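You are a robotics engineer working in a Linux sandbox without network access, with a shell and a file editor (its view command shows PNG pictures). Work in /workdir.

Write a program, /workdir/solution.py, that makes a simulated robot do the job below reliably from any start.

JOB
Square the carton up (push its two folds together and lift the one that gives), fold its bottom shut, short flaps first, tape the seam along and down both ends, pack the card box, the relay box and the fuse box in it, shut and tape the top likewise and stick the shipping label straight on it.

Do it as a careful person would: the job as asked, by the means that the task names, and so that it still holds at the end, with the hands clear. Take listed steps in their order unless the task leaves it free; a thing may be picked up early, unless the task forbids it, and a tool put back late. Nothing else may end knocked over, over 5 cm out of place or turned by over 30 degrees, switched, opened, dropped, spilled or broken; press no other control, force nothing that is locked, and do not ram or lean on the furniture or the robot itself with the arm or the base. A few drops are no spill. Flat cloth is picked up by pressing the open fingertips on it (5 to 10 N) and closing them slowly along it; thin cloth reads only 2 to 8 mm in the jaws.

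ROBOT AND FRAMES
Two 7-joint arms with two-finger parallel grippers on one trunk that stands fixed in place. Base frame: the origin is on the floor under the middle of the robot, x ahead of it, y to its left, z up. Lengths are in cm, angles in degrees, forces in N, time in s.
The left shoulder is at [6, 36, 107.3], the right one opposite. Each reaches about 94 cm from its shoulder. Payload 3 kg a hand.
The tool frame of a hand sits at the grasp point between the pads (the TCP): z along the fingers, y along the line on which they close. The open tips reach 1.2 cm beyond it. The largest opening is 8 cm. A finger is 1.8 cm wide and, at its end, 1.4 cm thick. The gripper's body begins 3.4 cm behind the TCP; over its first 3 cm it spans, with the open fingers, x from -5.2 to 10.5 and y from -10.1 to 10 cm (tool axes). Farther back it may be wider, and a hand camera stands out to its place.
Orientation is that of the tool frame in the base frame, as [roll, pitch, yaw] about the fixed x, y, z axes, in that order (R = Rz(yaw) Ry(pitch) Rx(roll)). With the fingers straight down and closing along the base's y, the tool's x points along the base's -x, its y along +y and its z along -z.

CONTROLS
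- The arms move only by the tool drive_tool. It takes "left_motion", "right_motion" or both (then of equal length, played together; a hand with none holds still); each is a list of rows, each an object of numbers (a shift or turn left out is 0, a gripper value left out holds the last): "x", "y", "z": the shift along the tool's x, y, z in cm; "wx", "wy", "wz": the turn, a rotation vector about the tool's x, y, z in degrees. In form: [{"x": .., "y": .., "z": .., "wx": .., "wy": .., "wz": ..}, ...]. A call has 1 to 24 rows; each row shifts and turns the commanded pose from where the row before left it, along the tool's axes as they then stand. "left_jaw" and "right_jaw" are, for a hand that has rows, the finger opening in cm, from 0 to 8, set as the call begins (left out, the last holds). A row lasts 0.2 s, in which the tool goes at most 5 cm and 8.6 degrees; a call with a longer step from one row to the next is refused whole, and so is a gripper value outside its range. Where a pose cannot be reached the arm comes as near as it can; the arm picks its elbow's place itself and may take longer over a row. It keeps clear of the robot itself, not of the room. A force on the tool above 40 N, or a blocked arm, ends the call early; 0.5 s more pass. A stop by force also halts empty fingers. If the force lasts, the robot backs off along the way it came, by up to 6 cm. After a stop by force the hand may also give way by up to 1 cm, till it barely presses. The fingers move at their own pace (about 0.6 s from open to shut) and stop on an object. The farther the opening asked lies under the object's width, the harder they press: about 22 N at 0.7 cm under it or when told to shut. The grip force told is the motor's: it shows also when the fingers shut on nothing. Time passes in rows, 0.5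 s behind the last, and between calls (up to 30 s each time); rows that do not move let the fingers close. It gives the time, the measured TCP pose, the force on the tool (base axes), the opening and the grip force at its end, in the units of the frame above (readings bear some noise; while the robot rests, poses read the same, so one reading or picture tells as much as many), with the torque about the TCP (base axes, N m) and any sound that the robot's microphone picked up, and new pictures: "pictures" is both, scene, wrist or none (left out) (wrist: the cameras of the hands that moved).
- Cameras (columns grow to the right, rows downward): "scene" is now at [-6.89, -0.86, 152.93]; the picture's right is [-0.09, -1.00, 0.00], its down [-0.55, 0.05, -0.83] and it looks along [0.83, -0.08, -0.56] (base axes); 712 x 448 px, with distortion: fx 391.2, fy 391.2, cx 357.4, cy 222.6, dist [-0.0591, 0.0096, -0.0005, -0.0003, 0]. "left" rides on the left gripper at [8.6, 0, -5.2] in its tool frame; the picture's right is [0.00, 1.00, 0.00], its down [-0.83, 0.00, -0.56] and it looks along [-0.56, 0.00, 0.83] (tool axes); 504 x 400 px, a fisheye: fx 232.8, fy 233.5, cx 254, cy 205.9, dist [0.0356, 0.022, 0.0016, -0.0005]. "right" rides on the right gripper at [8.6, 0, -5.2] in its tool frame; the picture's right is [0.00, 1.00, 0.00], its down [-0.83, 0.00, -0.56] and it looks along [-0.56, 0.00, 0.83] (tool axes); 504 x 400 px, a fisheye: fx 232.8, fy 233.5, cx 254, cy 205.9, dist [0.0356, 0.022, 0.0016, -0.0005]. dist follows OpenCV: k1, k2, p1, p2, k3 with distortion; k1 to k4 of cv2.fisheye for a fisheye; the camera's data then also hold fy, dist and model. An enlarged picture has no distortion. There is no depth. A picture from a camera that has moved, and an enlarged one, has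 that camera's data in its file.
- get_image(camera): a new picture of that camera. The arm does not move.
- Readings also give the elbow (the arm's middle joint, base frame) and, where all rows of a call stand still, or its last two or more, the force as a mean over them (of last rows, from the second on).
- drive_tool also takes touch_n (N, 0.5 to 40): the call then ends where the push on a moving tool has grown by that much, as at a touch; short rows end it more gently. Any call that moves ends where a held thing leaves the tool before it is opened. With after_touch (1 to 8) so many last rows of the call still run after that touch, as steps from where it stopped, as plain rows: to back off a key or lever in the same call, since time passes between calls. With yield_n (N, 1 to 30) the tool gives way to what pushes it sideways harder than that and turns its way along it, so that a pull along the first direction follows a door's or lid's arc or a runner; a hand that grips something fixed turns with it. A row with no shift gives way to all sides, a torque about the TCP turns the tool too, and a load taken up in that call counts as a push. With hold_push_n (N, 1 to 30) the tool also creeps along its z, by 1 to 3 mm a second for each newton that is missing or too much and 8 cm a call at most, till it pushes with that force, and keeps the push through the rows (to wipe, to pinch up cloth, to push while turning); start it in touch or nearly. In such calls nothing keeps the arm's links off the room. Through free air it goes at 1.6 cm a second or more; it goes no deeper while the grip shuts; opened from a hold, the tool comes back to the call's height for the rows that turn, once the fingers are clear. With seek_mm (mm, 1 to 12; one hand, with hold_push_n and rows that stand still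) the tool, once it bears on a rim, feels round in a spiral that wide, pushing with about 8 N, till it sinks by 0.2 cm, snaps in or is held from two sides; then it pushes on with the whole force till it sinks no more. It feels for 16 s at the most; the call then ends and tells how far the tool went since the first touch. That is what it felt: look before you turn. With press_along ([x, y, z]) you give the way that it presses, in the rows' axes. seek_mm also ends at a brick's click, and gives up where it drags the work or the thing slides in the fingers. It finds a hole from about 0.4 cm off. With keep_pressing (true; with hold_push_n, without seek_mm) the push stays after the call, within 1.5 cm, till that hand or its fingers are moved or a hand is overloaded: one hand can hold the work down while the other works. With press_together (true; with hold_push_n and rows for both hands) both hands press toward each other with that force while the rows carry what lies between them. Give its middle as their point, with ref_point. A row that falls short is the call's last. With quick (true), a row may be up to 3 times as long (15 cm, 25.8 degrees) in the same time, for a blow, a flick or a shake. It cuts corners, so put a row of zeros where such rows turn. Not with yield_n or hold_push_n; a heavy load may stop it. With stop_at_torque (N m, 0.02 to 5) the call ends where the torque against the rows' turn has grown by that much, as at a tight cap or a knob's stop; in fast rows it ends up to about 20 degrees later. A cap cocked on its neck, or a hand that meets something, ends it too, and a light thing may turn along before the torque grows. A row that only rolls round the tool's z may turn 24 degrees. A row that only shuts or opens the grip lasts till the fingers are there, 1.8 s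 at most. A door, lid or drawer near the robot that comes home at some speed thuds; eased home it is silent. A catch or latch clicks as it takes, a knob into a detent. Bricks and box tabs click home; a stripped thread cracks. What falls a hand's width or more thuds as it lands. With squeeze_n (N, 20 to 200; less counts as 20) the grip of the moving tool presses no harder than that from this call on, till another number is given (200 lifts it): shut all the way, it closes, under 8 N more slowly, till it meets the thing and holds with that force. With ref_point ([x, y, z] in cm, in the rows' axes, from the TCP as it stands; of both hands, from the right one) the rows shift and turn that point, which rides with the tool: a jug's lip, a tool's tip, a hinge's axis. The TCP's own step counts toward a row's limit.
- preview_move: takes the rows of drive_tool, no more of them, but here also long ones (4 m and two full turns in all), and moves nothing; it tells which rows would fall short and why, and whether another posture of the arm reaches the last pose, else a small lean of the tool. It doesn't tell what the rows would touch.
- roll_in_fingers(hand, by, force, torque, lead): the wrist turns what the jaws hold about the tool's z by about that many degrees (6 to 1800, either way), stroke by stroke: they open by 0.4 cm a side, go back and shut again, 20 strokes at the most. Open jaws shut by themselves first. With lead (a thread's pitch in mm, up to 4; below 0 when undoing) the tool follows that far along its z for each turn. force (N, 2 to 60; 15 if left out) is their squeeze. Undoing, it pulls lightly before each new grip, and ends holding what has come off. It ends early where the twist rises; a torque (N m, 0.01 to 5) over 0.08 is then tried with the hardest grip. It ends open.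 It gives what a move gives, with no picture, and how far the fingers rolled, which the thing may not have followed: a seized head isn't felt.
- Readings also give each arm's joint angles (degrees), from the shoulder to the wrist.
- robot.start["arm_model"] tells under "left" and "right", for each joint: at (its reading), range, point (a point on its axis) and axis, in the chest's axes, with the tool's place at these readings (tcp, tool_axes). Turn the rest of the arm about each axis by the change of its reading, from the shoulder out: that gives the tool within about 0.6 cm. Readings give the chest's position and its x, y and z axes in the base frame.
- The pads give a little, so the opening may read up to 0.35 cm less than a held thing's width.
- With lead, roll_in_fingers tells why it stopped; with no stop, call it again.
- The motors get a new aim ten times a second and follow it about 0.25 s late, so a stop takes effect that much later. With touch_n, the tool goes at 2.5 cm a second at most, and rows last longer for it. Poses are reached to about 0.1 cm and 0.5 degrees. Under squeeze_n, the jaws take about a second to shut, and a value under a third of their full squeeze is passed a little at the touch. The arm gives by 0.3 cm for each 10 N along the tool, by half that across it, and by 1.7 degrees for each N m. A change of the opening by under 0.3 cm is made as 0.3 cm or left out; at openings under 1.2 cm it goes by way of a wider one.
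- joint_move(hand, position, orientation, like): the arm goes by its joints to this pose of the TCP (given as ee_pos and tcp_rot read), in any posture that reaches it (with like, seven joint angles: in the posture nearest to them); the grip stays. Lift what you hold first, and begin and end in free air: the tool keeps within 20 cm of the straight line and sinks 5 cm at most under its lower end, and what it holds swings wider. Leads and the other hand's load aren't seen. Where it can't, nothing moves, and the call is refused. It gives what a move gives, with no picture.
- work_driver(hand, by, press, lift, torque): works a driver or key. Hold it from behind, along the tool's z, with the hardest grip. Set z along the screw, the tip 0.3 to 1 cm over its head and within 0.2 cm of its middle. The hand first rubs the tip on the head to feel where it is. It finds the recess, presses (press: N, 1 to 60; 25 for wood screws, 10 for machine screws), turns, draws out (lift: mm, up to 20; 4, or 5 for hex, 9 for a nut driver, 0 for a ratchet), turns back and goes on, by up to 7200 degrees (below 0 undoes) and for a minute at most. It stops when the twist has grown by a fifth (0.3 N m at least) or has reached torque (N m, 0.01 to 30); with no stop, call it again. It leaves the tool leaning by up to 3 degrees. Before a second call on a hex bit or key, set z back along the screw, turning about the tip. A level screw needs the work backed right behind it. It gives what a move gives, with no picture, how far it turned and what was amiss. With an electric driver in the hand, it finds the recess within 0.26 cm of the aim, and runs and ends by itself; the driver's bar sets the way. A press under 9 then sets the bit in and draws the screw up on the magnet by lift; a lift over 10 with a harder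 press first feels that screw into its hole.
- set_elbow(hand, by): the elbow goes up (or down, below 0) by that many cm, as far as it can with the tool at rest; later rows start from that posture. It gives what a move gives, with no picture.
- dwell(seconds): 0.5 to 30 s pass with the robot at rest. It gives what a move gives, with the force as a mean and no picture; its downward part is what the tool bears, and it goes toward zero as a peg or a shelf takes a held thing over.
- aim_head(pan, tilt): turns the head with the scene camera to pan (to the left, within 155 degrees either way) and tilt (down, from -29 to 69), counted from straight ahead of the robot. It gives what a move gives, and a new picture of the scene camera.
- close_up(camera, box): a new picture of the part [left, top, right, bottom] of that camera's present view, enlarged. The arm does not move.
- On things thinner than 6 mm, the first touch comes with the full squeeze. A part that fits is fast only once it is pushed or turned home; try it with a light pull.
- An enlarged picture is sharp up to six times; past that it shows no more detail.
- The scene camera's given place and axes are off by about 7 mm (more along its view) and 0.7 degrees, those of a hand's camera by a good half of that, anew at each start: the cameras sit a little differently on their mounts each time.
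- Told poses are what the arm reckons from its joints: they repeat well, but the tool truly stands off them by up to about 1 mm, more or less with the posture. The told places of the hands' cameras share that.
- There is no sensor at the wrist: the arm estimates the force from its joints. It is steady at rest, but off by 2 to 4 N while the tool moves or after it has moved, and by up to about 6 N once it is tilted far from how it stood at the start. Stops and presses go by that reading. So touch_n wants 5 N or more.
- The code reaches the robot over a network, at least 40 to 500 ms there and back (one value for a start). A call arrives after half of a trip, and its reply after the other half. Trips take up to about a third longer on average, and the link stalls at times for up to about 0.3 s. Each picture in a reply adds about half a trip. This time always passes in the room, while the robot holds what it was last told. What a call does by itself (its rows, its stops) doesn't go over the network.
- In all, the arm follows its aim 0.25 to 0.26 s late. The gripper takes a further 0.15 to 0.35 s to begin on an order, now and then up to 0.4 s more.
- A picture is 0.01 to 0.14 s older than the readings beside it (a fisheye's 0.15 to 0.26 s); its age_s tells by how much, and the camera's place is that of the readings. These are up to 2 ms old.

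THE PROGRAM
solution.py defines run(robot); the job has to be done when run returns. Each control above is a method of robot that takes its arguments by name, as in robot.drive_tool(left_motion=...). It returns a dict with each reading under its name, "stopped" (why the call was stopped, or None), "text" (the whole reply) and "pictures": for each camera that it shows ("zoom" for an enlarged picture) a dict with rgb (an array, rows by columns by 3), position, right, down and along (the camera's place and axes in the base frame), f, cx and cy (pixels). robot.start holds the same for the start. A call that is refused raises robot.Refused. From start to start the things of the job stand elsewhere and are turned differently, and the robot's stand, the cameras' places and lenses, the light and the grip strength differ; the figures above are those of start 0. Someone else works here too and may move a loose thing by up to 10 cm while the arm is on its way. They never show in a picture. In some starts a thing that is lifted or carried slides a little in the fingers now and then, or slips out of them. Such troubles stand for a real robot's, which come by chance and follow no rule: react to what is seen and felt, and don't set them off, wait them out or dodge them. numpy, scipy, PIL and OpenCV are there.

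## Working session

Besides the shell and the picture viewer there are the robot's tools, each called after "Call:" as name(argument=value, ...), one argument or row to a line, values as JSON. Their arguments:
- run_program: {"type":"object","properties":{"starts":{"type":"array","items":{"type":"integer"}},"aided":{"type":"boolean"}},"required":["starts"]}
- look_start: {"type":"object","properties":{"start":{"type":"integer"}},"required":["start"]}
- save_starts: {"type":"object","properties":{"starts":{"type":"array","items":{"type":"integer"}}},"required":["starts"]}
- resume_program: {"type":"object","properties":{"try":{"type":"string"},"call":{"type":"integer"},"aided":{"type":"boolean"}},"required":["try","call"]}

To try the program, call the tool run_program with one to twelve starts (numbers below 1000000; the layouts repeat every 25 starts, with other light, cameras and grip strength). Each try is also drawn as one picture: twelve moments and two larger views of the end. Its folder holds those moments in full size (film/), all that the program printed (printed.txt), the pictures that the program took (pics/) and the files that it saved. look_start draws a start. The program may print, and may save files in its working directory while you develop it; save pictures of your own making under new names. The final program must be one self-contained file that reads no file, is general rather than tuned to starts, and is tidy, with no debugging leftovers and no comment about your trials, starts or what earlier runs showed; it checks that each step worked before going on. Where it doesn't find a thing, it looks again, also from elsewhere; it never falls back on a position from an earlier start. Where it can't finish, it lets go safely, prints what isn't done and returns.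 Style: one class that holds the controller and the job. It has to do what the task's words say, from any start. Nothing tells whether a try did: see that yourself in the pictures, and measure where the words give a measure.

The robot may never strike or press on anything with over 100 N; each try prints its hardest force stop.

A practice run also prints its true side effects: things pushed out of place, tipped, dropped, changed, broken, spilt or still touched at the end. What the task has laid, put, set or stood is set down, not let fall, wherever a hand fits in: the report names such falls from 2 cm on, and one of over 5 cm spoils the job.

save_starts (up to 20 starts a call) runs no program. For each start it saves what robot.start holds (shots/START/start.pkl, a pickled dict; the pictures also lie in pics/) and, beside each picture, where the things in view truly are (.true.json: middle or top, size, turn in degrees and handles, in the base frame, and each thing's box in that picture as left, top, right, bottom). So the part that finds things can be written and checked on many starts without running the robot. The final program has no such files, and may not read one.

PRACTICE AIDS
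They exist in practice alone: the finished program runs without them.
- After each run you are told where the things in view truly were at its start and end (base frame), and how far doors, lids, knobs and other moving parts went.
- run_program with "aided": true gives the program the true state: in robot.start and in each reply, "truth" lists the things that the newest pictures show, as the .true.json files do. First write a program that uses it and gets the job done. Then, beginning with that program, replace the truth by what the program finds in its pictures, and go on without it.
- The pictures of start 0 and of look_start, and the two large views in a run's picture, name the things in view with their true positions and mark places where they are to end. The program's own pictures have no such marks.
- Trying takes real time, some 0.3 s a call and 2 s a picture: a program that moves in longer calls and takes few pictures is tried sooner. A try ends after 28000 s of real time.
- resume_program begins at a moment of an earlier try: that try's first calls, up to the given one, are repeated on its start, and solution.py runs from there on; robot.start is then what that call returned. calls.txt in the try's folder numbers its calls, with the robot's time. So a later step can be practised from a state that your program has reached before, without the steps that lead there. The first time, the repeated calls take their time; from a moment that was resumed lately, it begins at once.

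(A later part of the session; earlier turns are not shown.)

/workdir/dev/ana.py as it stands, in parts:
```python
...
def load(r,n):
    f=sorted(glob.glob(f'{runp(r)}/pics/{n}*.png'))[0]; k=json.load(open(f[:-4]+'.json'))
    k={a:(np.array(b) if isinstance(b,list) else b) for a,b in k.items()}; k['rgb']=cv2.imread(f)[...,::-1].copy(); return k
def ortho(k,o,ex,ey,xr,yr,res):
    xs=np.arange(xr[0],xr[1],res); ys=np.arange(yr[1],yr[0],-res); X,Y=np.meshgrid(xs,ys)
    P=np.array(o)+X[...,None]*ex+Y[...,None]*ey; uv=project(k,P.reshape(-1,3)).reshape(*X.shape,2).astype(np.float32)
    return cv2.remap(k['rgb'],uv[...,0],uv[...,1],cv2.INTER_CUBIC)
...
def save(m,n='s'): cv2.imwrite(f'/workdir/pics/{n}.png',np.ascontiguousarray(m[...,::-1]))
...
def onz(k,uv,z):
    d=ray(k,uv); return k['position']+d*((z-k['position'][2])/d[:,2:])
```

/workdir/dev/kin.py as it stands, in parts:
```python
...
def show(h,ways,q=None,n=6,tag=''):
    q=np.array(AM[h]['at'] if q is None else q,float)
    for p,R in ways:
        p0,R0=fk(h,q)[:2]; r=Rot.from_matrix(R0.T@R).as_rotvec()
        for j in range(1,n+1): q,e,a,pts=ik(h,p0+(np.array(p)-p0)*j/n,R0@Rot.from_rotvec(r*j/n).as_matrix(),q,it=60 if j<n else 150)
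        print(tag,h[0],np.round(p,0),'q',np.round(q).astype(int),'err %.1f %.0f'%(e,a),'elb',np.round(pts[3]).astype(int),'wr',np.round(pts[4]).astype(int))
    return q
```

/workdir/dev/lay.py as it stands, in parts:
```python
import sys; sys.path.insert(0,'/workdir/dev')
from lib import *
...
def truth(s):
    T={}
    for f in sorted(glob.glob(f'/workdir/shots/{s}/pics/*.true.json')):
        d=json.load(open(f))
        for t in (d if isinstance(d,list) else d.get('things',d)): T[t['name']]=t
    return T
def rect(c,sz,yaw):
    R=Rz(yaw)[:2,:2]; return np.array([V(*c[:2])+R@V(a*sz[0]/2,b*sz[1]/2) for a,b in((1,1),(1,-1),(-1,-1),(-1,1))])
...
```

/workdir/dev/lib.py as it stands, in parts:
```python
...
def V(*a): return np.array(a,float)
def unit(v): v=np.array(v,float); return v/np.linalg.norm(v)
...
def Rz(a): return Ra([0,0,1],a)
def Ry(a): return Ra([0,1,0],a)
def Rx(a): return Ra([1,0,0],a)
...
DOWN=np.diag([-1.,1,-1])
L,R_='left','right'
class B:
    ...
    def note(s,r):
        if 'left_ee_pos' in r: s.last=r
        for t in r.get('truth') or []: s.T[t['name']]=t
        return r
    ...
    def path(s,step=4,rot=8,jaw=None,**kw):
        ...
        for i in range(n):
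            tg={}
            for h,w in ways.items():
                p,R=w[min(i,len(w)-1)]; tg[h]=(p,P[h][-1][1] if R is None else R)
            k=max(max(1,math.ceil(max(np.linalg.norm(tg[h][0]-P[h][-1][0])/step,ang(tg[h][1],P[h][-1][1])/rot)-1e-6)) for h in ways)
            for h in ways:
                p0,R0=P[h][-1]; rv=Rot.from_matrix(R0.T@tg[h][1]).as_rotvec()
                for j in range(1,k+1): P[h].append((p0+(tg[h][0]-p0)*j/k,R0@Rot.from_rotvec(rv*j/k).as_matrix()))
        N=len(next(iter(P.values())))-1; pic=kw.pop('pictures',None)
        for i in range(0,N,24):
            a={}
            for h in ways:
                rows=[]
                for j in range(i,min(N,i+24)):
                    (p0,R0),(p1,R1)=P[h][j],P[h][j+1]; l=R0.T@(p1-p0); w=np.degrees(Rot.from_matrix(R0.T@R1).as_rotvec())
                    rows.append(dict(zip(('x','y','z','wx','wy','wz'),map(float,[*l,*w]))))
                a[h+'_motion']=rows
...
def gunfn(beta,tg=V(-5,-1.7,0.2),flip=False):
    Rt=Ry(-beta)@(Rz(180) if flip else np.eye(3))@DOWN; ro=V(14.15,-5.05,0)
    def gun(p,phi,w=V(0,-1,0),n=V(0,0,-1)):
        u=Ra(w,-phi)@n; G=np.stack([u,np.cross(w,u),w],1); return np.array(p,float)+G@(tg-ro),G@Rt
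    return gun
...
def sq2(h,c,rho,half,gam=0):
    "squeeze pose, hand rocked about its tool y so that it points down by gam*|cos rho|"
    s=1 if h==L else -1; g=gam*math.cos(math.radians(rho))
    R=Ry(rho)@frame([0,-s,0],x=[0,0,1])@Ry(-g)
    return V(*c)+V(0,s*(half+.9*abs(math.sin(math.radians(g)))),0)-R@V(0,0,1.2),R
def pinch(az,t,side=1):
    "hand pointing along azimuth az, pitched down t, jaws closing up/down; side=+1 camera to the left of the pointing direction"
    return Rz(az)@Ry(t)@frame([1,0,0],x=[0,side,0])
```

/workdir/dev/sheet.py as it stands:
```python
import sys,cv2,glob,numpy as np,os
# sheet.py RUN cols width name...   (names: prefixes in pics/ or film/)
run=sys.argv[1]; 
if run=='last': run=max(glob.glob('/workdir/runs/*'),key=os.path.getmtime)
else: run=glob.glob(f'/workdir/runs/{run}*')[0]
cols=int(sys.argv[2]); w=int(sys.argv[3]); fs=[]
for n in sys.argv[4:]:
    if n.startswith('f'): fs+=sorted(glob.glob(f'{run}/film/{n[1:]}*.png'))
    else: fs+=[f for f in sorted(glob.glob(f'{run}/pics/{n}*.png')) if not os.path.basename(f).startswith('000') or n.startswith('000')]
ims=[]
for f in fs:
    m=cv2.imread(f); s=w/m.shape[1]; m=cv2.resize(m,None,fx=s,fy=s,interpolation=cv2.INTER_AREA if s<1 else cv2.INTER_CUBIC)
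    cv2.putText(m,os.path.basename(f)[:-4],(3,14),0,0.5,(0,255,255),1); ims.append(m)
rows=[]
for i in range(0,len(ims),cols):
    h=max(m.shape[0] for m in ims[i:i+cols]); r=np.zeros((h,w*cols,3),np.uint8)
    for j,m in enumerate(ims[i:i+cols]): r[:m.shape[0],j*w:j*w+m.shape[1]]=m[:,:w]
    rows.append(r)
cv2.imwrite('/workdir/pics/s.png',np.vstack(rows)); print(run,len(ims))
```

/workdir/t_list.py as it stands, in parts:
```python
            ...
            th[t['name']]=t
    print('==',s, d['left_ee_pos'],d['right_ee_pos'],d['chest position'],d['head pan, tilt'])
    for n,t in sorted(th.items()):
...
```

Call:
resume_program(
  try="041_start10",
  call=294,
  aided=true,
)

```text
start 10: the program ran to its end; ended at 731 s after 17 calls; force stops 1, the hardest at 40 N; side effects: card box was let fall 5 cm into its place; picture: runs/042_start10/film.png
truly, at the start (base frame, cm): carton middle [73.8, -13.5, 74.2], turned -90.0 degrees; card box middle [68.3, 5.0, 75.8], turned 4.0 degrees; carton inside top [69.3, -13.5, 82.8], turned -90.0 degrees; relay box middle [65.6, 23.7, 75.4], turned 89.0 degrees; fuse box middle [79.4, 20.5, 75.6], turned 2.0 degrees; shipping label middle [86.8, 11.0, 81.5], turned -90.0 degrees; carton back bottom flap middle [64.4, -30.5, 75.2], turned to 0.0 degrees (shut 90.0, open 0.0); carton right bottom flap middle [64.8, -34.0, 74.5], turned to -0.0 degrees (shut 90.0, open 0.0); carton back wall middle [73.8, -30.5, 75.2], turned to 178.0 degrees (shut 90.0, open 0.0); carton front bottom flap middle [64.4, -13.5, 74.2], turned to 0.0 degrees (shut 90.0, open 0.0); carton left bottom flap middle [64.8, -10.0, 74.9], turned to 0.0 degrees (shut 90.0, open 0.0); carton left wall middle [73.8,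 -10.0, 74.9], turned to 2.0 degrees (shut 90.0, open 0.0); carton back top flap middle [83.2, -30.5, 75.2], turned to 0.0 degrees (shut 90.0, open 0.0); carton front top flap middle [83.2, -13.5, 74.2], turned to 0.0 degrees (shut 90.0, open 0.0); carton left top flap middle [82.8, -10.0, 74.9], turned to 0.0 degrees (shut 90.0, open 0.0); red tape gun middle [75.7, -55.6, 76.9], turned 10.0 degrees
truly, at the end (base frame, cm): carton middle [66.4, -5.4, 79.2], turned 0.0 degrees; card box middle [75.9, -13.8, 76.5], turned 92.0 degrees; fuse box middle [82.6, 19.4, 75.6], turned 11.0 degrees; shipping label middle [85.5, 12.9, 81.4], turned -93.0 degrees; label feeder middle [89.4, 11.1, 77.7], turned -91.0 degrees; carton back top flap middle [66.9, -19.9, 87.6], turned to 41.1 degrees (shut 90.0, open 0.0); carton front top flap middle [66.4, -8.5, 87.3], turned to 46.9 degrees (shut 90.0, open 0.0); carton back wall middle [66.9, -22.7, 79.2], turned to 92.3 degrees (shut 90.0, open 0.0); carton front bottom flap middle [66.3, -9.7, 74.2], turned to 90.1 degrees (shut 90.0, open 0.0); carton right wall middle [78.8, -14.2, 79.2], turned to 87.7 degrees (shut 90.0, open 0.0); carton right top flap middle [74.5, -14.3, 84.0], turned to 88.7 degrees (shut 90.0, open 0.0); carton left top flap middle [58.8, -13.8, 84.0], turned to 88.8 degrees (shut 90.0, open 0.0); red tape gun middle [75.7, -55.6, 76.9], turned 10.0 degrees; carton left wall middle [54.5, -14.0, 79.2], turned to 87.7 degrees (shut 90.0, open 0.0)
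truly, parts that move: carton back bottom flap turns from 90 (shut) to 0 (open) degrees: 0 at the start, 0 to 90.1 on the way, 90.1 at the end; carton right bottom flap turns from 90 (shut) to 0 (open) degrees: -0 at the start, -0 to -0 on the way, -0 at the end; carton back wall turns from 90 (shut) to 0 (open) degrees: 178 at the start, 92.3 to 178 on the way, 92.3 at the end; carton front bottom flap turns from 90 (shut) to 0 (open) degrees: 0 at the start, 0 to 90.1 on the way, 90.1 at the end; carton left bottom flap turns from 90 (shut) to 0 (open) degrees: 0 at the start, 0 to 0 on the way, 0 at the end; carton left wall turns from 90 (shut) to 0 (open) degrees: 2 at the start, 2 to 87.7 on the way, 87.7 at the end; carton back top flap turns from 90 (shut) to 0 (open) degrees: 0 at the start, 0 to 41.1 on the way, 41.1 at the end; carton front top flap turns from 90 (shut) to 0 (open) degrees: 0 at the start, 0 to 46.9 on the way, 46.9 at the end
jm left [78.33 19.74 91.62] [-19.7, 42.0, 32.8, 98.3, 72.6, 29.7, -32.1]
pre [([86.8, 11.2, 81.5], -91.0, 0, [81.4, 81.6])] [2.3 3.2 3. ] 3.0 0.0 
STOP stopped in row 5 (left hand): the force on the tool passed its limit at 40 N (the readings are from after the stop); the commanded pose is now the measured one
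in [([86.8, 11.2, 81.5], -91.0, 0, [81.4, 81.6])] [ 3.2 -0.1  1. ] 3.0 0.0 
shut [([86.8, 11.2, 81.8], -91.0, 0, [81.5, 82.1])] [-1.6  2.5  9.9] 0.4 30.3 
up [([85.9, 12.1, 85.6], -100.0, 42, [81.5, 89.7])] [ 2.9 -0.6 -1.2] 0.02 29.5 
level [([77.3, 6.0, 90.0], -94.0, 23, [87.8, 92.2])] [4.4 0.1 1.8] 0.02 30.1 
13
back [([86.7, 10.6, 83.1], -93.0, 15, [81.5, 84.7])] [-4.  -0.4 16.9] 0.02 29.7 
open [([86.7, 10.9, 82.6], -92.0, 8, [81.5, 83.7])] [ 2.1 -0.1  1. ] 2.02 0.1 
out [([85.5, 12.9, 81.4], -93.0, 0, [81.2, 81.6])] [ 3.9 -1.3  1.3] 2.02 0.1
```

```bash
cd /workdir; rm runs/042*/pics/359_zoom.png; python3 dev/sheet.py 042 5 330 '*zoom' '36[2-9]_left' '37[0-3]_left'
```

```text
/workdir/runs/042_start10 11rm: cannot remove 'runs/042*/pics/359_zoom.png': No such file or directory
```

View /workdir/pics/s.png

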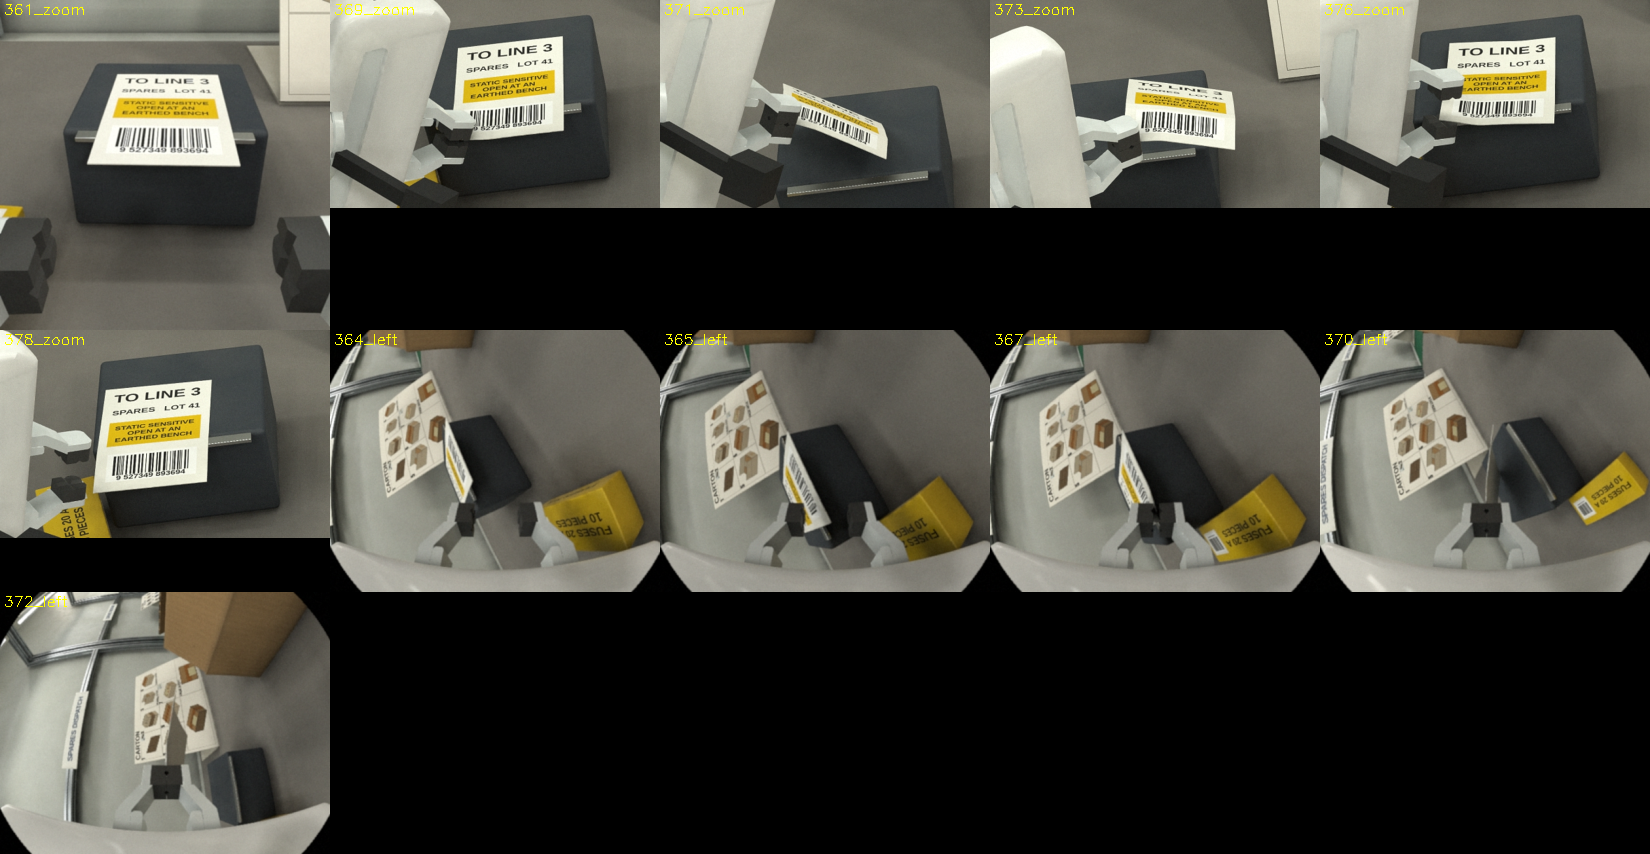

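```bash
cd /workdir
cat > /tmp/t.py <<'E'
import sys; sys.path.insert(0,'/workdir/dev')
from ana import *
from lay import truth
import pickle
ims=[]
for s in range(25):
    st=pickle.load(open(f'/workdir/shots/{s}/start.pkl','rb')); k=st['pictures']['scene']
    m=ortho(k,V(0,0,74),V(0,-1,0),V(1,0,0),(-60,100),(44,116),.5).copy()
    for x in (54.5,): r=int((116-x)*2); m[r,::4]=(255,0,0)
    m[::4,120]=(255,0,0)
    cv2.putText(m,str(s),(2,12),0,.45,(255,255,0),1); ims.append(m)
    T=truth(s)
    print(s,st['chest position'],np.round(k['position'],1),st['head pan, tilt'],st['left_ee_pos'],st['right_ee_pos'],T['carton inside']['size'],[T[n]['size'] for n in('card box','relay box','fuse box') if n in T][:1])
save(np.vstack([np.hstack(ims[i*5:i*5+5]) for i in range(5)]))
E
python3 /tmp/t.py | cut -c1-170 | awk 'NR%3==1'
```

```text
0 [0.0, -0.01, 107.3] [ -6.9  -0.9 152.9] [-5.2, 33.7] [52.92, 13.6, 106.09] [48.91, -23.29, 108.17] [22.8, 15.8] [[15.0, 5.4, 3.6]]
3 [0.01, -0.02, 107.31] [ -7.5   0.3 151.4] [1.7, 43.1] [48.02, 20.72, 104.28] [62.75, -26.05, 104.09] [22.8, 15.8] [[15.0, 5.4, 3.6]]
6 [-0.01, 0.0, 107.29] [ -7.4  -0.2 151.6] [-0.9, 42.0] [63.34, 22.8, 106.98] [55.14, -34.45, 103.44] [22.8, 15.8] [[15.0, 5.4, 3.6]]
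9 [0.03, 0.01, 107.31] [ -7.8  -1.7 151.3] [-11.1, 43.7] [41.94, 57.74, 100.6] [47.59, -29.46, 100.62] [22.8, 15.8] [[15.0, 5.4, 3.6]]
12 [-0.01, 0.0, 107.3] [ -8.2   2.3 150.8] [15.8, 46.9] [57.23, 20.22, 99.51] [49.53, -27.67, 102.42] [22.8, 15.8] [[15.0, 5.4, 3.6]]
15 [0.01, 0.02, 107.3] [ -7.5  -0.3 151.5] [-1.7, 42.7] [54.8, 16.92, 97.66] [49.21, -29.27, 98.03] [22.8, 15.8] [[15.0, 5.4, 3.6]]
18 [0.01, -0.01, 107.3] [ -7.6  -1.3 151.5] [-8.3, 42.3] [61.64, 11.15, 108.09] [44.79, -31.04, 106.1] [22.8, 15.8] [[15.0, 5.4, 3.6]]
21 [0.02, -0.01, 107.3] [ -7.7  -1.  151.3] [-6.9, 44.0] [54.21, 20.54, 98.95] [55.9, -23.92, 101.46] [22.8, 15.8] [[15.0, 5.4, 3.6]]
24 [0.01, -0.01, 107.29] [ -7.4   0.1 151.6] [0.5, 41.7] [56.52, 21.03, 105.03] [60.72, -24.03, 105.99] [22.8, 15.8] [[15.0, 5.4, 3.6]]
```

View /workdir/pics/s.png

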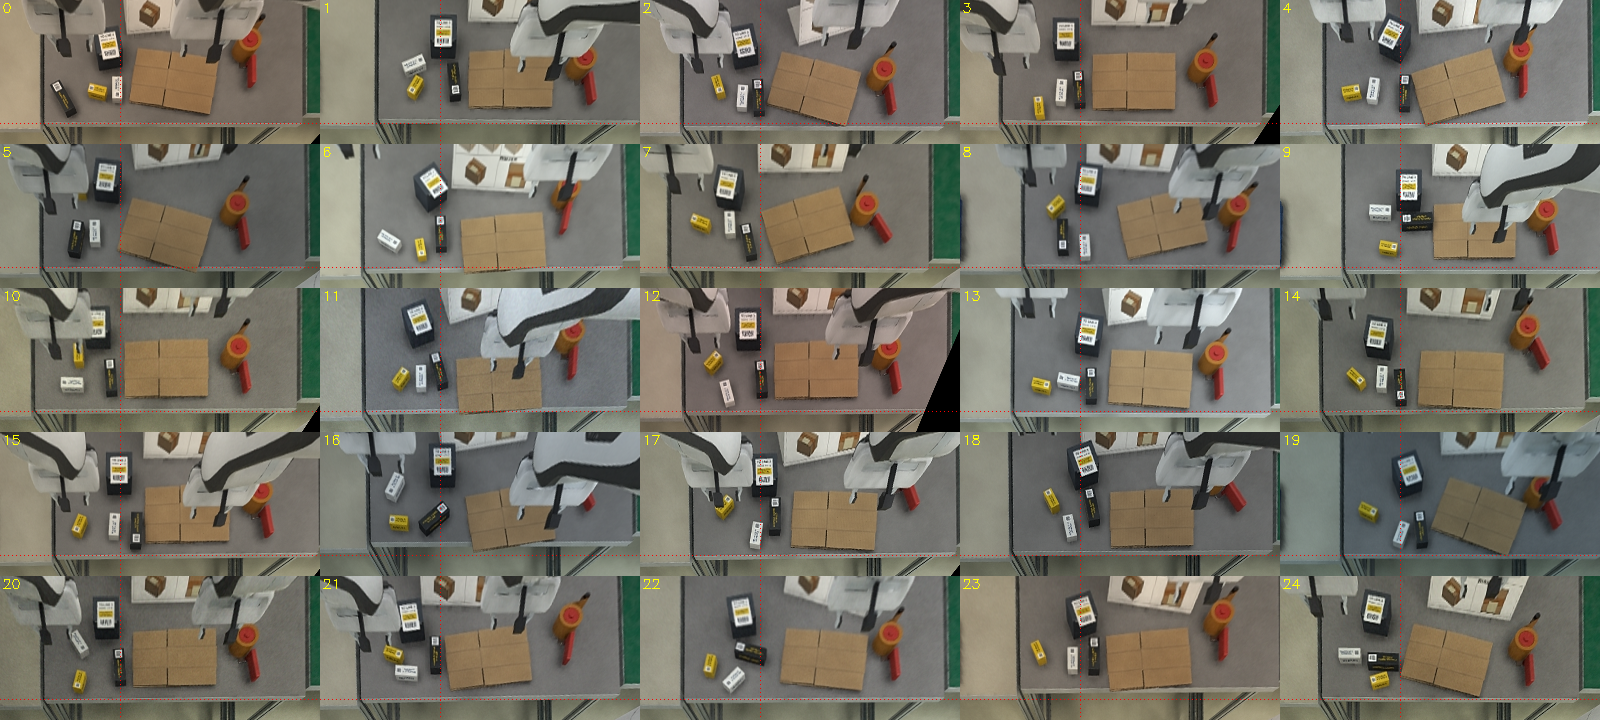

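```bash
cd /workdir
cat > /tmp/k.py <<'E'
import sys; sys.path.insert(0,'/workdir/dev')
from kin import *
from lay import truth,rect
def gap(A,B):
    best=-1e9
    for P,Q in ((A,B),(B,A)):
        for i in range(4):
            n=unit(np.r_[P[i]-P[(i+1)%4]][::-1]*[1,-1]); n=n if n@(P[i]-P.mean(0))>0 else -n
            best=max(best,((Q-P[i])@n).min())
    return best
N=['card box','relay box','fuse box']
for s in range(25):
    T=truth(s); r={n:rect(T[n]['centre'],T[n]['size'],T[n]['yaw']) for n in N+['label feeder'] if n in T}
    if 'label feeder' not in r and 'shipping label' in T:
        t=T['shipping label']; r['label feeder']=rect(V(*t['centre'])+Rz(t['yaw'])@V(0,2.6,0),(12,11.8),t['yaw'])
    ci=T['carton inside']; yaw=ci['yaw']; r['flat']=rect(V(*ci['top'])+Rz(yaw)@V(8.5,4.5,0),(41,27.4),yaw)
    ks=list(r); print(s,' '.join('%s-%s %.1f'%(a[:3],b[:3],gap(r[a],r[b])) for i,a in enumerate(ks) for b in ks[i+1:] if gap(r[a],r[b])<3.2),'| feeder xmin %.0f'%r['label feeder'][:,0].min())
E
python3 /tmp/k.py
cat > /tmp/k2.py <<'E'
import sys; sys.path.insert(0,'/workdir/dev')
from kin import *
for psi,cx in ((-15,68),(-25,68)):
    print('psi',psi); Q=Rz(psi); C=V(cx,-14,0); W=lambda p,R:(C+Q@p,Q@R); gun=gunfn(21)
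    G=lambda x,z,lean:W(*gun([x,0,z],-lean))
    show(R_,[(V(60,-40,105),DOWN),G(10,100,0),G(13.3,87,-5),G(13.3,87,-20),G(13.3,94,-20),G(0,94,0),G(-13.3,92,60),G(-13.3,86.5,60),G(-13.3,78,60),G(13.3,78.5,-20)],n=4)
    P=lambda h,x,y,z,t:W(V(x,y,z),Rx(-(1 if h==L else -1)*t)@Rz(-(90 if h==L else -90))@DOWN)
    show(L,[(V(60,10,105),DOWN),P(L,0,13,98,35),P(L,0,3,94,35),P(L,3,6,94,35),P(L,-5,15,88,60),W(*sq2(L,V(0,0,86),-180,8,8)),W(*sq2(L,V(0,0,96),-90,8,8)),W(*sq2(L,V(0,0,81),0,8,8)),W(V(0,0,100),Rz(90)@DOWN@Ry(16)),W(V(-2.8,0,77.5),Ry(20)@Rz(90)@DOWN@Ry(16)),W(V(0,0,77),Ry(8)@Rz(90)@DOWN@Ry(16))],n=4)
    show(R_,[(V(60,-40,105),DOWN),W(V(14.4,0,97),Rz(90)@DOWN),W(V(14.4,0,83),Rz(90)@DOWN),P(R_,0,-1.5,85,15)],n=4)
E
python3 /tmp/k2.py
```

```text
0 rel-fus 2.6 | feeder xmin 80
1  | feeder xmin 83
2 car-rel 2.0 car-fla 1.0 | feeder xmin 82
3 car-rel 2.7 | feeder xmin 83
4 car-fla 1.0 | feeder xmin 84
5 car-rel 2.6 | feeder xmin 85
6  | feeder xmin 82
7 car-rel 2.2 rel-lab 2.4 | feeder xmin 81
8  | feeder xmin 83
9 car-fla 0.8 rel-lab 2.5 | feeder xmin 83
10 fus-lab 1.5 | feeder xmin 83
11 car-rel 2.6 | feeder xmin 84
12  | feeder xmin 84
13 car-rel 2.6 rel-fus 3.0 | feeder xmin 82
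14 car-rel 3.1 | feeder xmin 79
15 car-fla 1.4 | feeder xmin 84
16  | feeder xmin 85
17 car-rel 3.0 | feeder xmin 82
18  | feeder xmin 84
19 car-rel 2.5 car-fla 2.3 | feeder xmin 81
20  | feeder xmin 84
21 car-lab 2.1 car-fla 1.9 rel-fus 2.4 | feeder xmin 81
22  | feeder xmin 84
23  | feeder xmin 83
24 car-fus 3.1 car-fla 1.2 | feeder xmin 84
psi -15
 r [ 60. -40. 105.] q [ -1   0  -3 122   0  58  -4] err 0.0 0 elb [ 14 -37 139] wr [ 51 -39 126]
 r [ 81. -18. 119.] q [ 4 29 -2 78 75 69 80] err 0.0 0 elb [ 28 -35 131] wr [ 68 -34 128]
 r [ 86. -19. 106.] q [ 5 47 -6 66 79 72 77] err 0.0 0 elb [ 35 -35 123] wr [ 73 -35 116]
 r [ 90. -20. 104.] q [-10  76  37  26  36  74 109] err 0.6 2 elb [ 39 -37 109] wr [ 78 -38 111]
 r [ 90. -20. 111.] q [-13  76  61  23  11  75 118] err 0.9 2 elb [ 38 -36 111] wr [ 77 -38 116]
 r [ 71. -15. 113.] q [-164  -24  164   41  164  -33  -97] err 39.3 119 elb [ 26 -33 133] wr [ 57 -29 157]
 r [ 41.  -7. 104.] q [-96  35 127 159 154  29 -70] err 0.0 0 elb [ 11 -51 136] wr [ 31 -23 117]
 r [41. -7. 99.] q [-84  32 111 160 151  39 -74] err 0.0 0 elb [ 15 -49 136] wr [ 32 -24 111]
 r [41. -7. 90.] q [-60  44  76 158 146  45 -92] err 0.0 0 elb [ 25 -52 129] wr [ 34 -25 102]
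 r [ 90. -20.  95.] q [-14  86  58  27  14  70 107] err 0.6 2 elb [ 39 -37 105] wr [ 78 -38 103]
 l [ 60.  10. 105.] q [ 21  10   5 109  -1  61  26] err 0.0 0 elb [ 18  31 137] wr [ 52  14 126]
 l [71. -1. 98.] q [  3  43  28  78  19  58 -91] err 0.0 0 elb [ 33  31 125] wr [ 66  12 115]
 l [ 69. -11.  94.] q [ 13  50  27  73  17  52 -85] err 0.0 0 elb [ 34  26 122] wr [ 64   3 111]
 l [72. -9. 94.] q [ 14  55  24  62  17  58 -87] err 0.0 0 elb [ 35  26 119] wr [ 67   5 111]
 l [67.  2. 88.] q [ -14   52   40   93   39   51 -119] err 0.0 0 elb [ 35  38 122] wr [ 64  19 102]
 l [70. -5. 86.] q [  -1   68   31   69   60   68 -127] err 0.0 0 elb [ 38  32 113] wr [69 16 94]
 l [70. -5. 96.] q [  1  58  25  73  74  77 -37] err 0.0 0 elb [ 37  32 118] wr [ 69  17 101]
 l [70. -5. 81.] q [12 71 10 62 77 78 48] err 0.0 0 elb [ 38  28 110] wr [69 16 90]
 l [ 68. -14. 100.] q [ 60  61 -52  52  60  82  94] err 0.0 0 elb [ 27  13 118] wr [ 61  -6 120]
 l [ 65. -13.  78.] q [ 31  83  12  27  10  82 110] err 0.6 2 elb [ 33  18 103] wr [65 -4 98]
 l [ 68. -14.  77.] q [ 31  84  15  27   3  72 108] err 0.1 0 elb [ 33  18 103] wr [65 -4 97]
 r [ 60. -40. 105.] q [ -1   0  -3 122   0  58  -4] err 0.0 0 elb [ 14 -37 139] wr [ 51 -39 126]
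 r [ 82. -18.  97.] q [  8  53  10  53  -8  75 -59] err 0.0 0 elb [ 36 -30 120] wr [ 73 -20 118]
 r [ 82. -18.  83.] q [  9  62   8  57  -8  61 -58] err 0.0 0 elb [ 37 -30 115] wr [ 73 -20 104]
 r [ 68. -15.  85.] q [ -3  34  20 111   4  30 -65] err 0.0 0 elb [ 30 -34 129] wr [ 58 -22 104]
psi -25
 r [ 60. -40. 105.] q [ -1   0  -3 122   0  58  -4] err 0.0 0 elb [ 14 -37 139] wr [ 51 -39 126]
 r [ 80. -20. 119.] q [ 4 22 -1 88 78 58 79] err 0.0 0 elb [ 25 -35 134] wr [ 64 -33 128]
 r [ 85. -22. 106.] q [ 2 38 -2 80 82 61 74] err 0.0 0 elb [ 32 -35 127] wr [ 70 -35 116]
 r [ 89. -24. 104.] q [ 2 54 -9 57 83 73 95] err 0.0 0 elb [ 36 -36 119] wr [ 75 -39 113]
 r [ 89. -24. 111.] q [  5  51 -15  54  85  76 101] err 0.0 0 elb [ 36 -36 121] wr [ 75 -39 119]
 r [ 71. -16. 113.] q [ 20  10 -13 112  89  53  66] err 0.0 0 elb [ 19 -33 137] wr [ 56 -29 124]
 r [ 42.  -2. 104.] q [-21 -40  69 156 164  45 -16] err 0.3 2 elb [ -8 -22 133] wr [ 25 -12 114]
 r [42. -2. 99.] q [-14 -15  59 157 164  50 -45] err 1.6 9 elb [  4 -28 139] wr [ 28 -14 111]
 r [42. -2. 90.] q [ -53   62   72  153  164   51 -118] err 0.0 0 elb [ 30 -54 120] wr [ 34 -21  99]
 r [ 89. -24.  95.] q [-18  99 145  35  94 -33 -44] err 15.6 46 elb [ 38 -41 109] wr [ 77 -44 116]
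 l [ 60.  10. 105.] q [ 21  10   5 109  -1  61  26] err 0.0 0 elb [ 18  31 137] wr [ 52  14 126]
 l [73. -2. 98.] q [  7  54  26  58  15  72 -96] err 0.0 0 elb [ 35  29 120] wr [ 70  12 115]
 l [ 69. -11.  94.] q [ 16  56  24  61  17  64 -93] err 0.0 0 elb [ 34  24 119] wr [ 66   3 111]
 l [ 73. -10.  94.] q [ 20  68  19  37  18  76 -92] err 0.0 0 elb [ 35  23 112] wr [ 70   4 111]
 l [70.  2. 88.] q [  -2   57   27   74   39   70 -120] err 0.0 0 elb [ 37  33 118] wr [ 70  19 102]
 l [72. -6. 86.] q [  11   82   17   37   63   89 -118] err 0.0 0 elb [ 37  28 104] wr [73 16 93]
 l [72. -6. 96.] q [ 11  70  12  48  76  94 -27] err 0.0 0 elb [ 38  28 110] wr [ 74  16 100]
 l [72. -6. 81.] q [ 8 94 36 26 43 86 65] err 0.4 1 elb [36 27 98] wr [72 16 88]
 l [ 68. -14. 100.] q [ 50  59 -35  46  45  82  89] err 0.0 0 elb [ 29  16 118] wr [ 62  -5 120]
 l [ 65. -13.  78.] q [ 31  86  16  21   3  87 102] err 1.3 3 elb [ 32  18 102] wr [65 -4 99]
 l [ 68. -14.  77.] q [32 83 10 27  7 74 98] err 0.6 2 elb [ 33  18 103] wr [65 -5 97]
 r [ 60. -40. 105.] q [ -1   0  -3 122   0  58  -4] err 0.0 0 elb [ 14 -37 139] wr [ 51 -39 126]
 r [ 81. -20.  97.] q [  7  48   8  61  -7  71 -50] err 0.0 0 elb [ 35 -31 122] wr [ 73 -22 118]
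 r [ 81. -20.  83.] q [  7  58   7  65  -7  58 -50] err 0.0 0 elb [ 37 -31 117] wr [ 73 -22 104]
 r [ 67. -15.  85.] q [ -1  33  19 113   3  26 -54] err 0.0 0 elb [ 30 -34 130] wr [ 57 -22 104]
```

```bash
cd /workdir; cat runs/011_start10/printed.txt | cut -c1-190; cat runs/012_start10/printed.txt | cut -c1-220 | head -4; sed -n 1,40p runs/008_start10/printed.txt | cut -c1-170; python3 dev/sheet.py 011 4 400 '*scene'
```

```text
left_wall=3.4 back_wall=176.6 [ 71.94 -42.1   76.38]
22 [72.06 -0.05 75.34] [ 72.04 -42.26  81.28] [ 0.9 10.6 -2. ] [ 0.3 -8.3 -0.9] left_wall=16.4 right_wall=16.4 back_wall=163.6
30 [72.05 -0.13 75.34] [ 71.99 -41.27  83.3 ] [ 1.   9.5 -1.7] [ 0.4 -7.5 -0.1] left_wall=27.9 right_wall=27.9 back_wall=152.1
45 [72.06 -0.05 75.34] [ 72.05 -38.76  86.82] [ 1.8 10.3 -2.1] [ -1.1 -10.4   4.5] left_wall=42.6 right_wall=42.6 back_wall=137.4
60 [72.06  0.06 75.44] [ 72.07 -35.41  89.59] [ 1.8 10.8 -2. ] [ -1.2 -10.1  11.4] left_wall=58.0 right_wall=58.0 back_wall=122.0
75 [72.08  0.2  75.49] [ 72.07 -31.23  91.56] [0.7 8.7 1.4] [-3.2 -7.  13.8] left_wall=74.7 right_wall=74.7 back_wall=105.3
90 [72.31  0.68 75.52] [ 72.09 -26.9   92.38] [ 0.3 17.7  1.7] [-0.5 -9.1 14.6] left_wall=91.4 right_wall=91.4 back_wall=88.6
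105 [72.06 -0.06 75.5 ] [ 71.97 -22.26  91.05] [1.6 6.5 2.7] [ 1.3 -5.4  0.5] left_wall=127.3 right_wall=127.3 back_wall=52.7
120 [72.38  0.64 75.61] [ 72.17 -19.68  89.63] [ 1.6 19.9 -3.1] [  0.  -33.8  -0.1] right_wall=135.0 left_wall=135.0 back_wall=45.0
105 [72.03 -0.06 75.51] [ 71.95 -22.04  91.17] [2.  5.9 2. ] [ 0.9  1.  -0.4] left_wall=121.2 right_wall=121.2 back_wall=58.8
90 [71.99 -0.1  75.51] [ 72.07 -26.28  92.56] [2.5 6.1 2.7] [ 1.1  4.2 18. ] left_wall=100.5 right_wall=100.5 back_wall=79.5
75 [71.92 -0.11 75.51] [ 72.18 -31.03  92.76] [3.1 5.  2.4] [-2.6 -2.3 35.5] left_wall=84.4 right_wall=84.4 back_wall=95.6
STOP stopped in row 2 (right hand): the force on the tool passed its limit at 52 N (the readings are from after the stop); the commanded pose is now the measured one
   > stops so far: 1, the hardest at 52 N
   > stopped in row 2 (right hand): the force on the tool passed its limit at 52 N (the readings are from after the stop); the commanded pose is now the measured one
60 [71.97 -0.13 75.51] [ 72.32 -31.67  92.72] [2.3 2.7 1.3] [-0.3 -0.7  4. ] left_wall=79.7 right_wall=79.7 back_wall=100.3
dwell [71.98 -0.13 75.52] [ 72.31 -31.62  92.73] [2.3 1.6 2.1] [0.  0.2 3.5] left_wall=79.8 right_wall=79.8 back_wall=100.2
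start [72.41  0.63 75.62] [ 72.17 -19.7   89.62] [ 1.6 19.9 -3.1] [  0.  -33.8  -0.1] bw=45 bb=3 fb=0 lb=-1 rb=-0 lw=135 rw=135 bt=0 ft=0 lt=0 rt=-0 [([74.1, -17.0, 76.3], -90.0, 8)]
   > the left wrist leant on something, up to 27 N
up [71.99 -0.27 75.51] [ 71.96 -30.11 101.35] [2.4 2.1 2.6] [-0.5  1.4 -0.1] bw=104 bb=2 fb=-0 lb=-1 rb=0 lw=76 rw=76 bt=0 ft=0 lt=-0 [([75.4, -16.9, 74.2], -83.0, 0)]
left off [71.91  3.73 76.68] [ 71.99 -30.1  101.32] [ 1.5 -1.6 -0.6] [ 0.4  0.7 -0.2] bw=104 bb=2 fb=-0 lb=-1 rb=0 lw=76 rw=76 bt=0 ft=0 lt=-0 [([75.4, -16.9, 74.2], -83.0, 0)]
n 8
CONFIG 8 8
[71.95 -0.48 75.33] [ 72.02 -43.76  76.16] [ 2.1  2.4 -0.4] [ 1.   0.3 -0.3] left_wall=2.0 back_wall=178.0
[71.94 -0.48 75.33] [ 72.05 -43.57  76.15] [1.9 2.2 0. ] [ 0.3 -1.3 -0.2] left_wall=2.0 right_wall=2.0 back_wall=178.0
[71.96 -0.37 75.33] [ 71.96 -43.43  76.18] [1.  3.6 0. ] [ 0.6 -4.3 -0.8] left_wall=2.0 right_wall=2.0 back_wall=178.0
[72.03 -0.27 75.32] [ 71.97 -43.32  76.19] [0.7 6.  0.5] [ 0.9 -6.3 -0.6] left_wall=2.0 right_wall=2.0 back_wall=178.0
[72.11 -0.14 75.33] [ 72.01 -43.19  76.15] [2.  7.2 0.2] [ 1.  -8.9 -1. ] left_wall=2.0 right_wall=2.0 back_wall=178.0
[72.14  0.   75.36] [ 71.96 -43.04  76.22] [ 1.3 10.3  0.6] [  1.2 -11.5  -1.1] left_wall=2.0 right_wall=2.0 back_wall=178.0
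[72.17  0.07 75.35] [ 72.   -42.93  76.21] [ 1.5 12.8  0.9] [  0.9 -13.4  -1.5] left_wall=2.0 right_wall=2.0 back_wall=178.0
[72.19  0.2  75.34] [ 71.98 -42.83  76.21] [ 1.1 14.3  0.2] [  0.9 -15.2  -1.3] left_wall=2.0 right_wall=2.0 back_wall=178.0
[72.23  0.32 75.33] [ 72.01 -42.69  76.22] [ 0.8 16.7  1.3] [  0.9 -17.1  -1.2] left_wall=2.1 right_wall=2.1 back_wall=177.9
[72.26  0.43 75.36] [ 71.96 -42.53  76.24] [-0.1 19.5  2.3] [  1.  -17.3  -1.1] left_wall=2.9 right_wall=2.9 back_wall=177.1
[72.28  0.5  75.33] [ 71.99 -42.47  76.27] [ 0.  20.8  1.9] [  0.7 -20.9  -0.9] left_wall=3.1 right_wall=3.1 back_wall=176.9
[72.32  0.58 75.33] [ 71.94 -42.35  76.31] [-1.1 22.7  2.1] [  0.8 -22.8  -0.8] left_wall=3.2 right_wall=3.2 back_wall=176.8
[72.32  0.67 75.36] [ 71.99 -42.25  76.35] [-1.9 23.7  1.6] [  0.3 -25.1  -0.8] left_wall=3.3 right_wall=3.3 back_wall=176.7
[72.34  0.74 75.34] [ 71.97 -42.18  76.37] [-1.9 24.9  1.9] [ -0.2 -28.2  -0.8] left_wall=3.4 right_wall=3.4 back_wall=176.6
0.2 [72.34  0.78 75.34] [ 72.01 -42.15  76.53] [-3.4 25.8  1.8] [  0.2 -27.9  -0.8] left_wall=3.9 right_wall=3.9 back_wall=176.1
0.3 [72.34  0.82 75.33] [ 71.99 -42.06  76.83] [-2.1 25.9  1.9] [ -0.9 -28.2  -0.8] left_wall=5.0 right_wall=5.0 back_wall=175.0
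0.5 [72.34  0.83 75.33] [ 72.02 -42.    77.37] [-2.6 26.2  2. ] [ -0.5 -27.9  -0.1] left_wall=6.7 right_wall=6.7 back_wall=173.3
1 [72.34  0.83 75.33] [ 72.04 -41.83  78.5 ] [-4.5 27.1  2.5] [ -0.3 -24.4   1.5] left_wall=10.7 right_wall=10.7 back_wall=169.3
1 [72.34  0.83 75.33] [ 72.07 -41.62  79.58] [-3.2 26.7  2.5] [  0.  -22.1   2.7] left_wall=14.3 right_wall=14.3 back_wall=165.7
CONFIG 0 0
[71.97 -0.65 75.25] [ 71.98 -43.63  75.31] [0.8 2.  0.3] [-0.2  0.2  0.1] left_wall=2.0 right_wall=2.0 back_wall=178.0
[71.99 -0.63 75.28] [ 71.92 -43.43  75.32] [ 0.8  2.5 -0.3] [ 0.2 -2.  -0.5] left_wall=2.0 right_wall=2.0 back_wall=178.0
[72.03 -0.53 75.23] [ 72.   -43.3   75.35] [ 1.1  5.  -1.1] [-0.3 -5.7 -1. ] left_wall=2.0 right_wall=2.0 back_wall=178.0
[72.06 -0.4  75.23] [ 71.99 -43.18  75.36] [ 0.9  6.2 -0.5] [ 0.1 -8.1 -0.8] left_wall=2.0 right_wall=2.0 back_wall=178.0
[72.08 -0.31 75.25] [ 71.96 -43.07  75.37] [ 1.3  9.2 -0.6] [  0.1 -10.   -1. ] left_wall=2.0 right_wall=2.0 back_wall=178.0
[72.15 -0.16 75.25] [ 71.98 -42.91  75.38] [ 1.1 10.8 -0.3] [  0.5 -12.3  -1.5] left_wall=2.0 right_wall=2.0 back_wall=178.0
[72.18 -0.05 75.23] [ 71.91 -42.81  75.37] [ 1.5 12.9 -0.2] [ -0.3 -14.5  -1.5] left_wall=2.0 right_wall=2.0 back_wall=178.0
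[72.19  0.03 75.26] [ 71.87 -42.73  75.37] [ 1.5 15.2 -0.4] [  0.4 -16.8  -1.4] left_wall=2.0 right_wall=2.0 back_wall=178.0
[72.21  0.16 75.25] [ 71.86 -42.58  75.38] [ 1.4 17.3 -0.5] [  0.6 -19.1  -1. ] left_wall=2.0 right_wall=2.0 back_wall=178.0
[72.25  0.25 75.23] [ 71.89 -42.51  75.39] [ 1.3 19.  -0.1] [  0.7 -20.3  -0.7] left_wall=2.0 right_wall=2.0 back_wall=178.0
[72.31  0.37 75.25] [ 71.94 -42.38  75.43] [ 1.5 21.3  0.1] [ -0.2 -23.1  -0.6] left_wall=2.1 right_wall=2.1 back_wall=177.9
[72.31  0.47 75.24] [ 71.91 -42.27  75.39] [ 1.  22.7  0.6] [  0.7 -25.9   0.4] left_wall=2.0 right_wall=2.0 back_wall=178.0
[72.36  0.59 75.28] [ 71.86 -42.16  75.39] [ 1.  24.5  1.1] [  0.3 -27.4  -0.6] left_wall=2.1 right_wall=2.1 back_wall=177.9
0.2 [72.34  0.64 75.33] [ 71.91 -42.1   75.4 ] [ 1.5 25.2 -1.2] [  0.7 -26.4  -0.7] left_wall=2.1 right_wall=2.1 back_wall=177.9
0.3 [72.34  0.63 75.57] [ 71.91 -42.09  75.39] [ 1.2 25.5 -2.9] [  0.9 -26.7  -0.8] left_wall=2.6 right_wall=2.6 back_wall=177.4
0.5 [72.28  0.62 76.07] [ 71.9  -42.09  75.38] [ 3.1 26.7 -2.6] [  1.1 -26.6  -1. ] left_wall=3.8 right_wall=3.8 back_wall=176.2
1 [72.31  0.56 77.18] [ 71.89 -42.11  75.37] [ 0.2 27.  -2.4] [ -0.1 -26.5  -1.1] left_wall=6.4 right_wall=6.4 back_wall=173.6
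1 [72.33  0.48 78.18] [ 71.91 -42.1   75.37] [ 1.3 25.  -1.7] [  0.7 -26.7  -1.3] left_wall=8.9 right_wall=8.9 back_wall=171.1
/workdir/runs/011_start10 12
```

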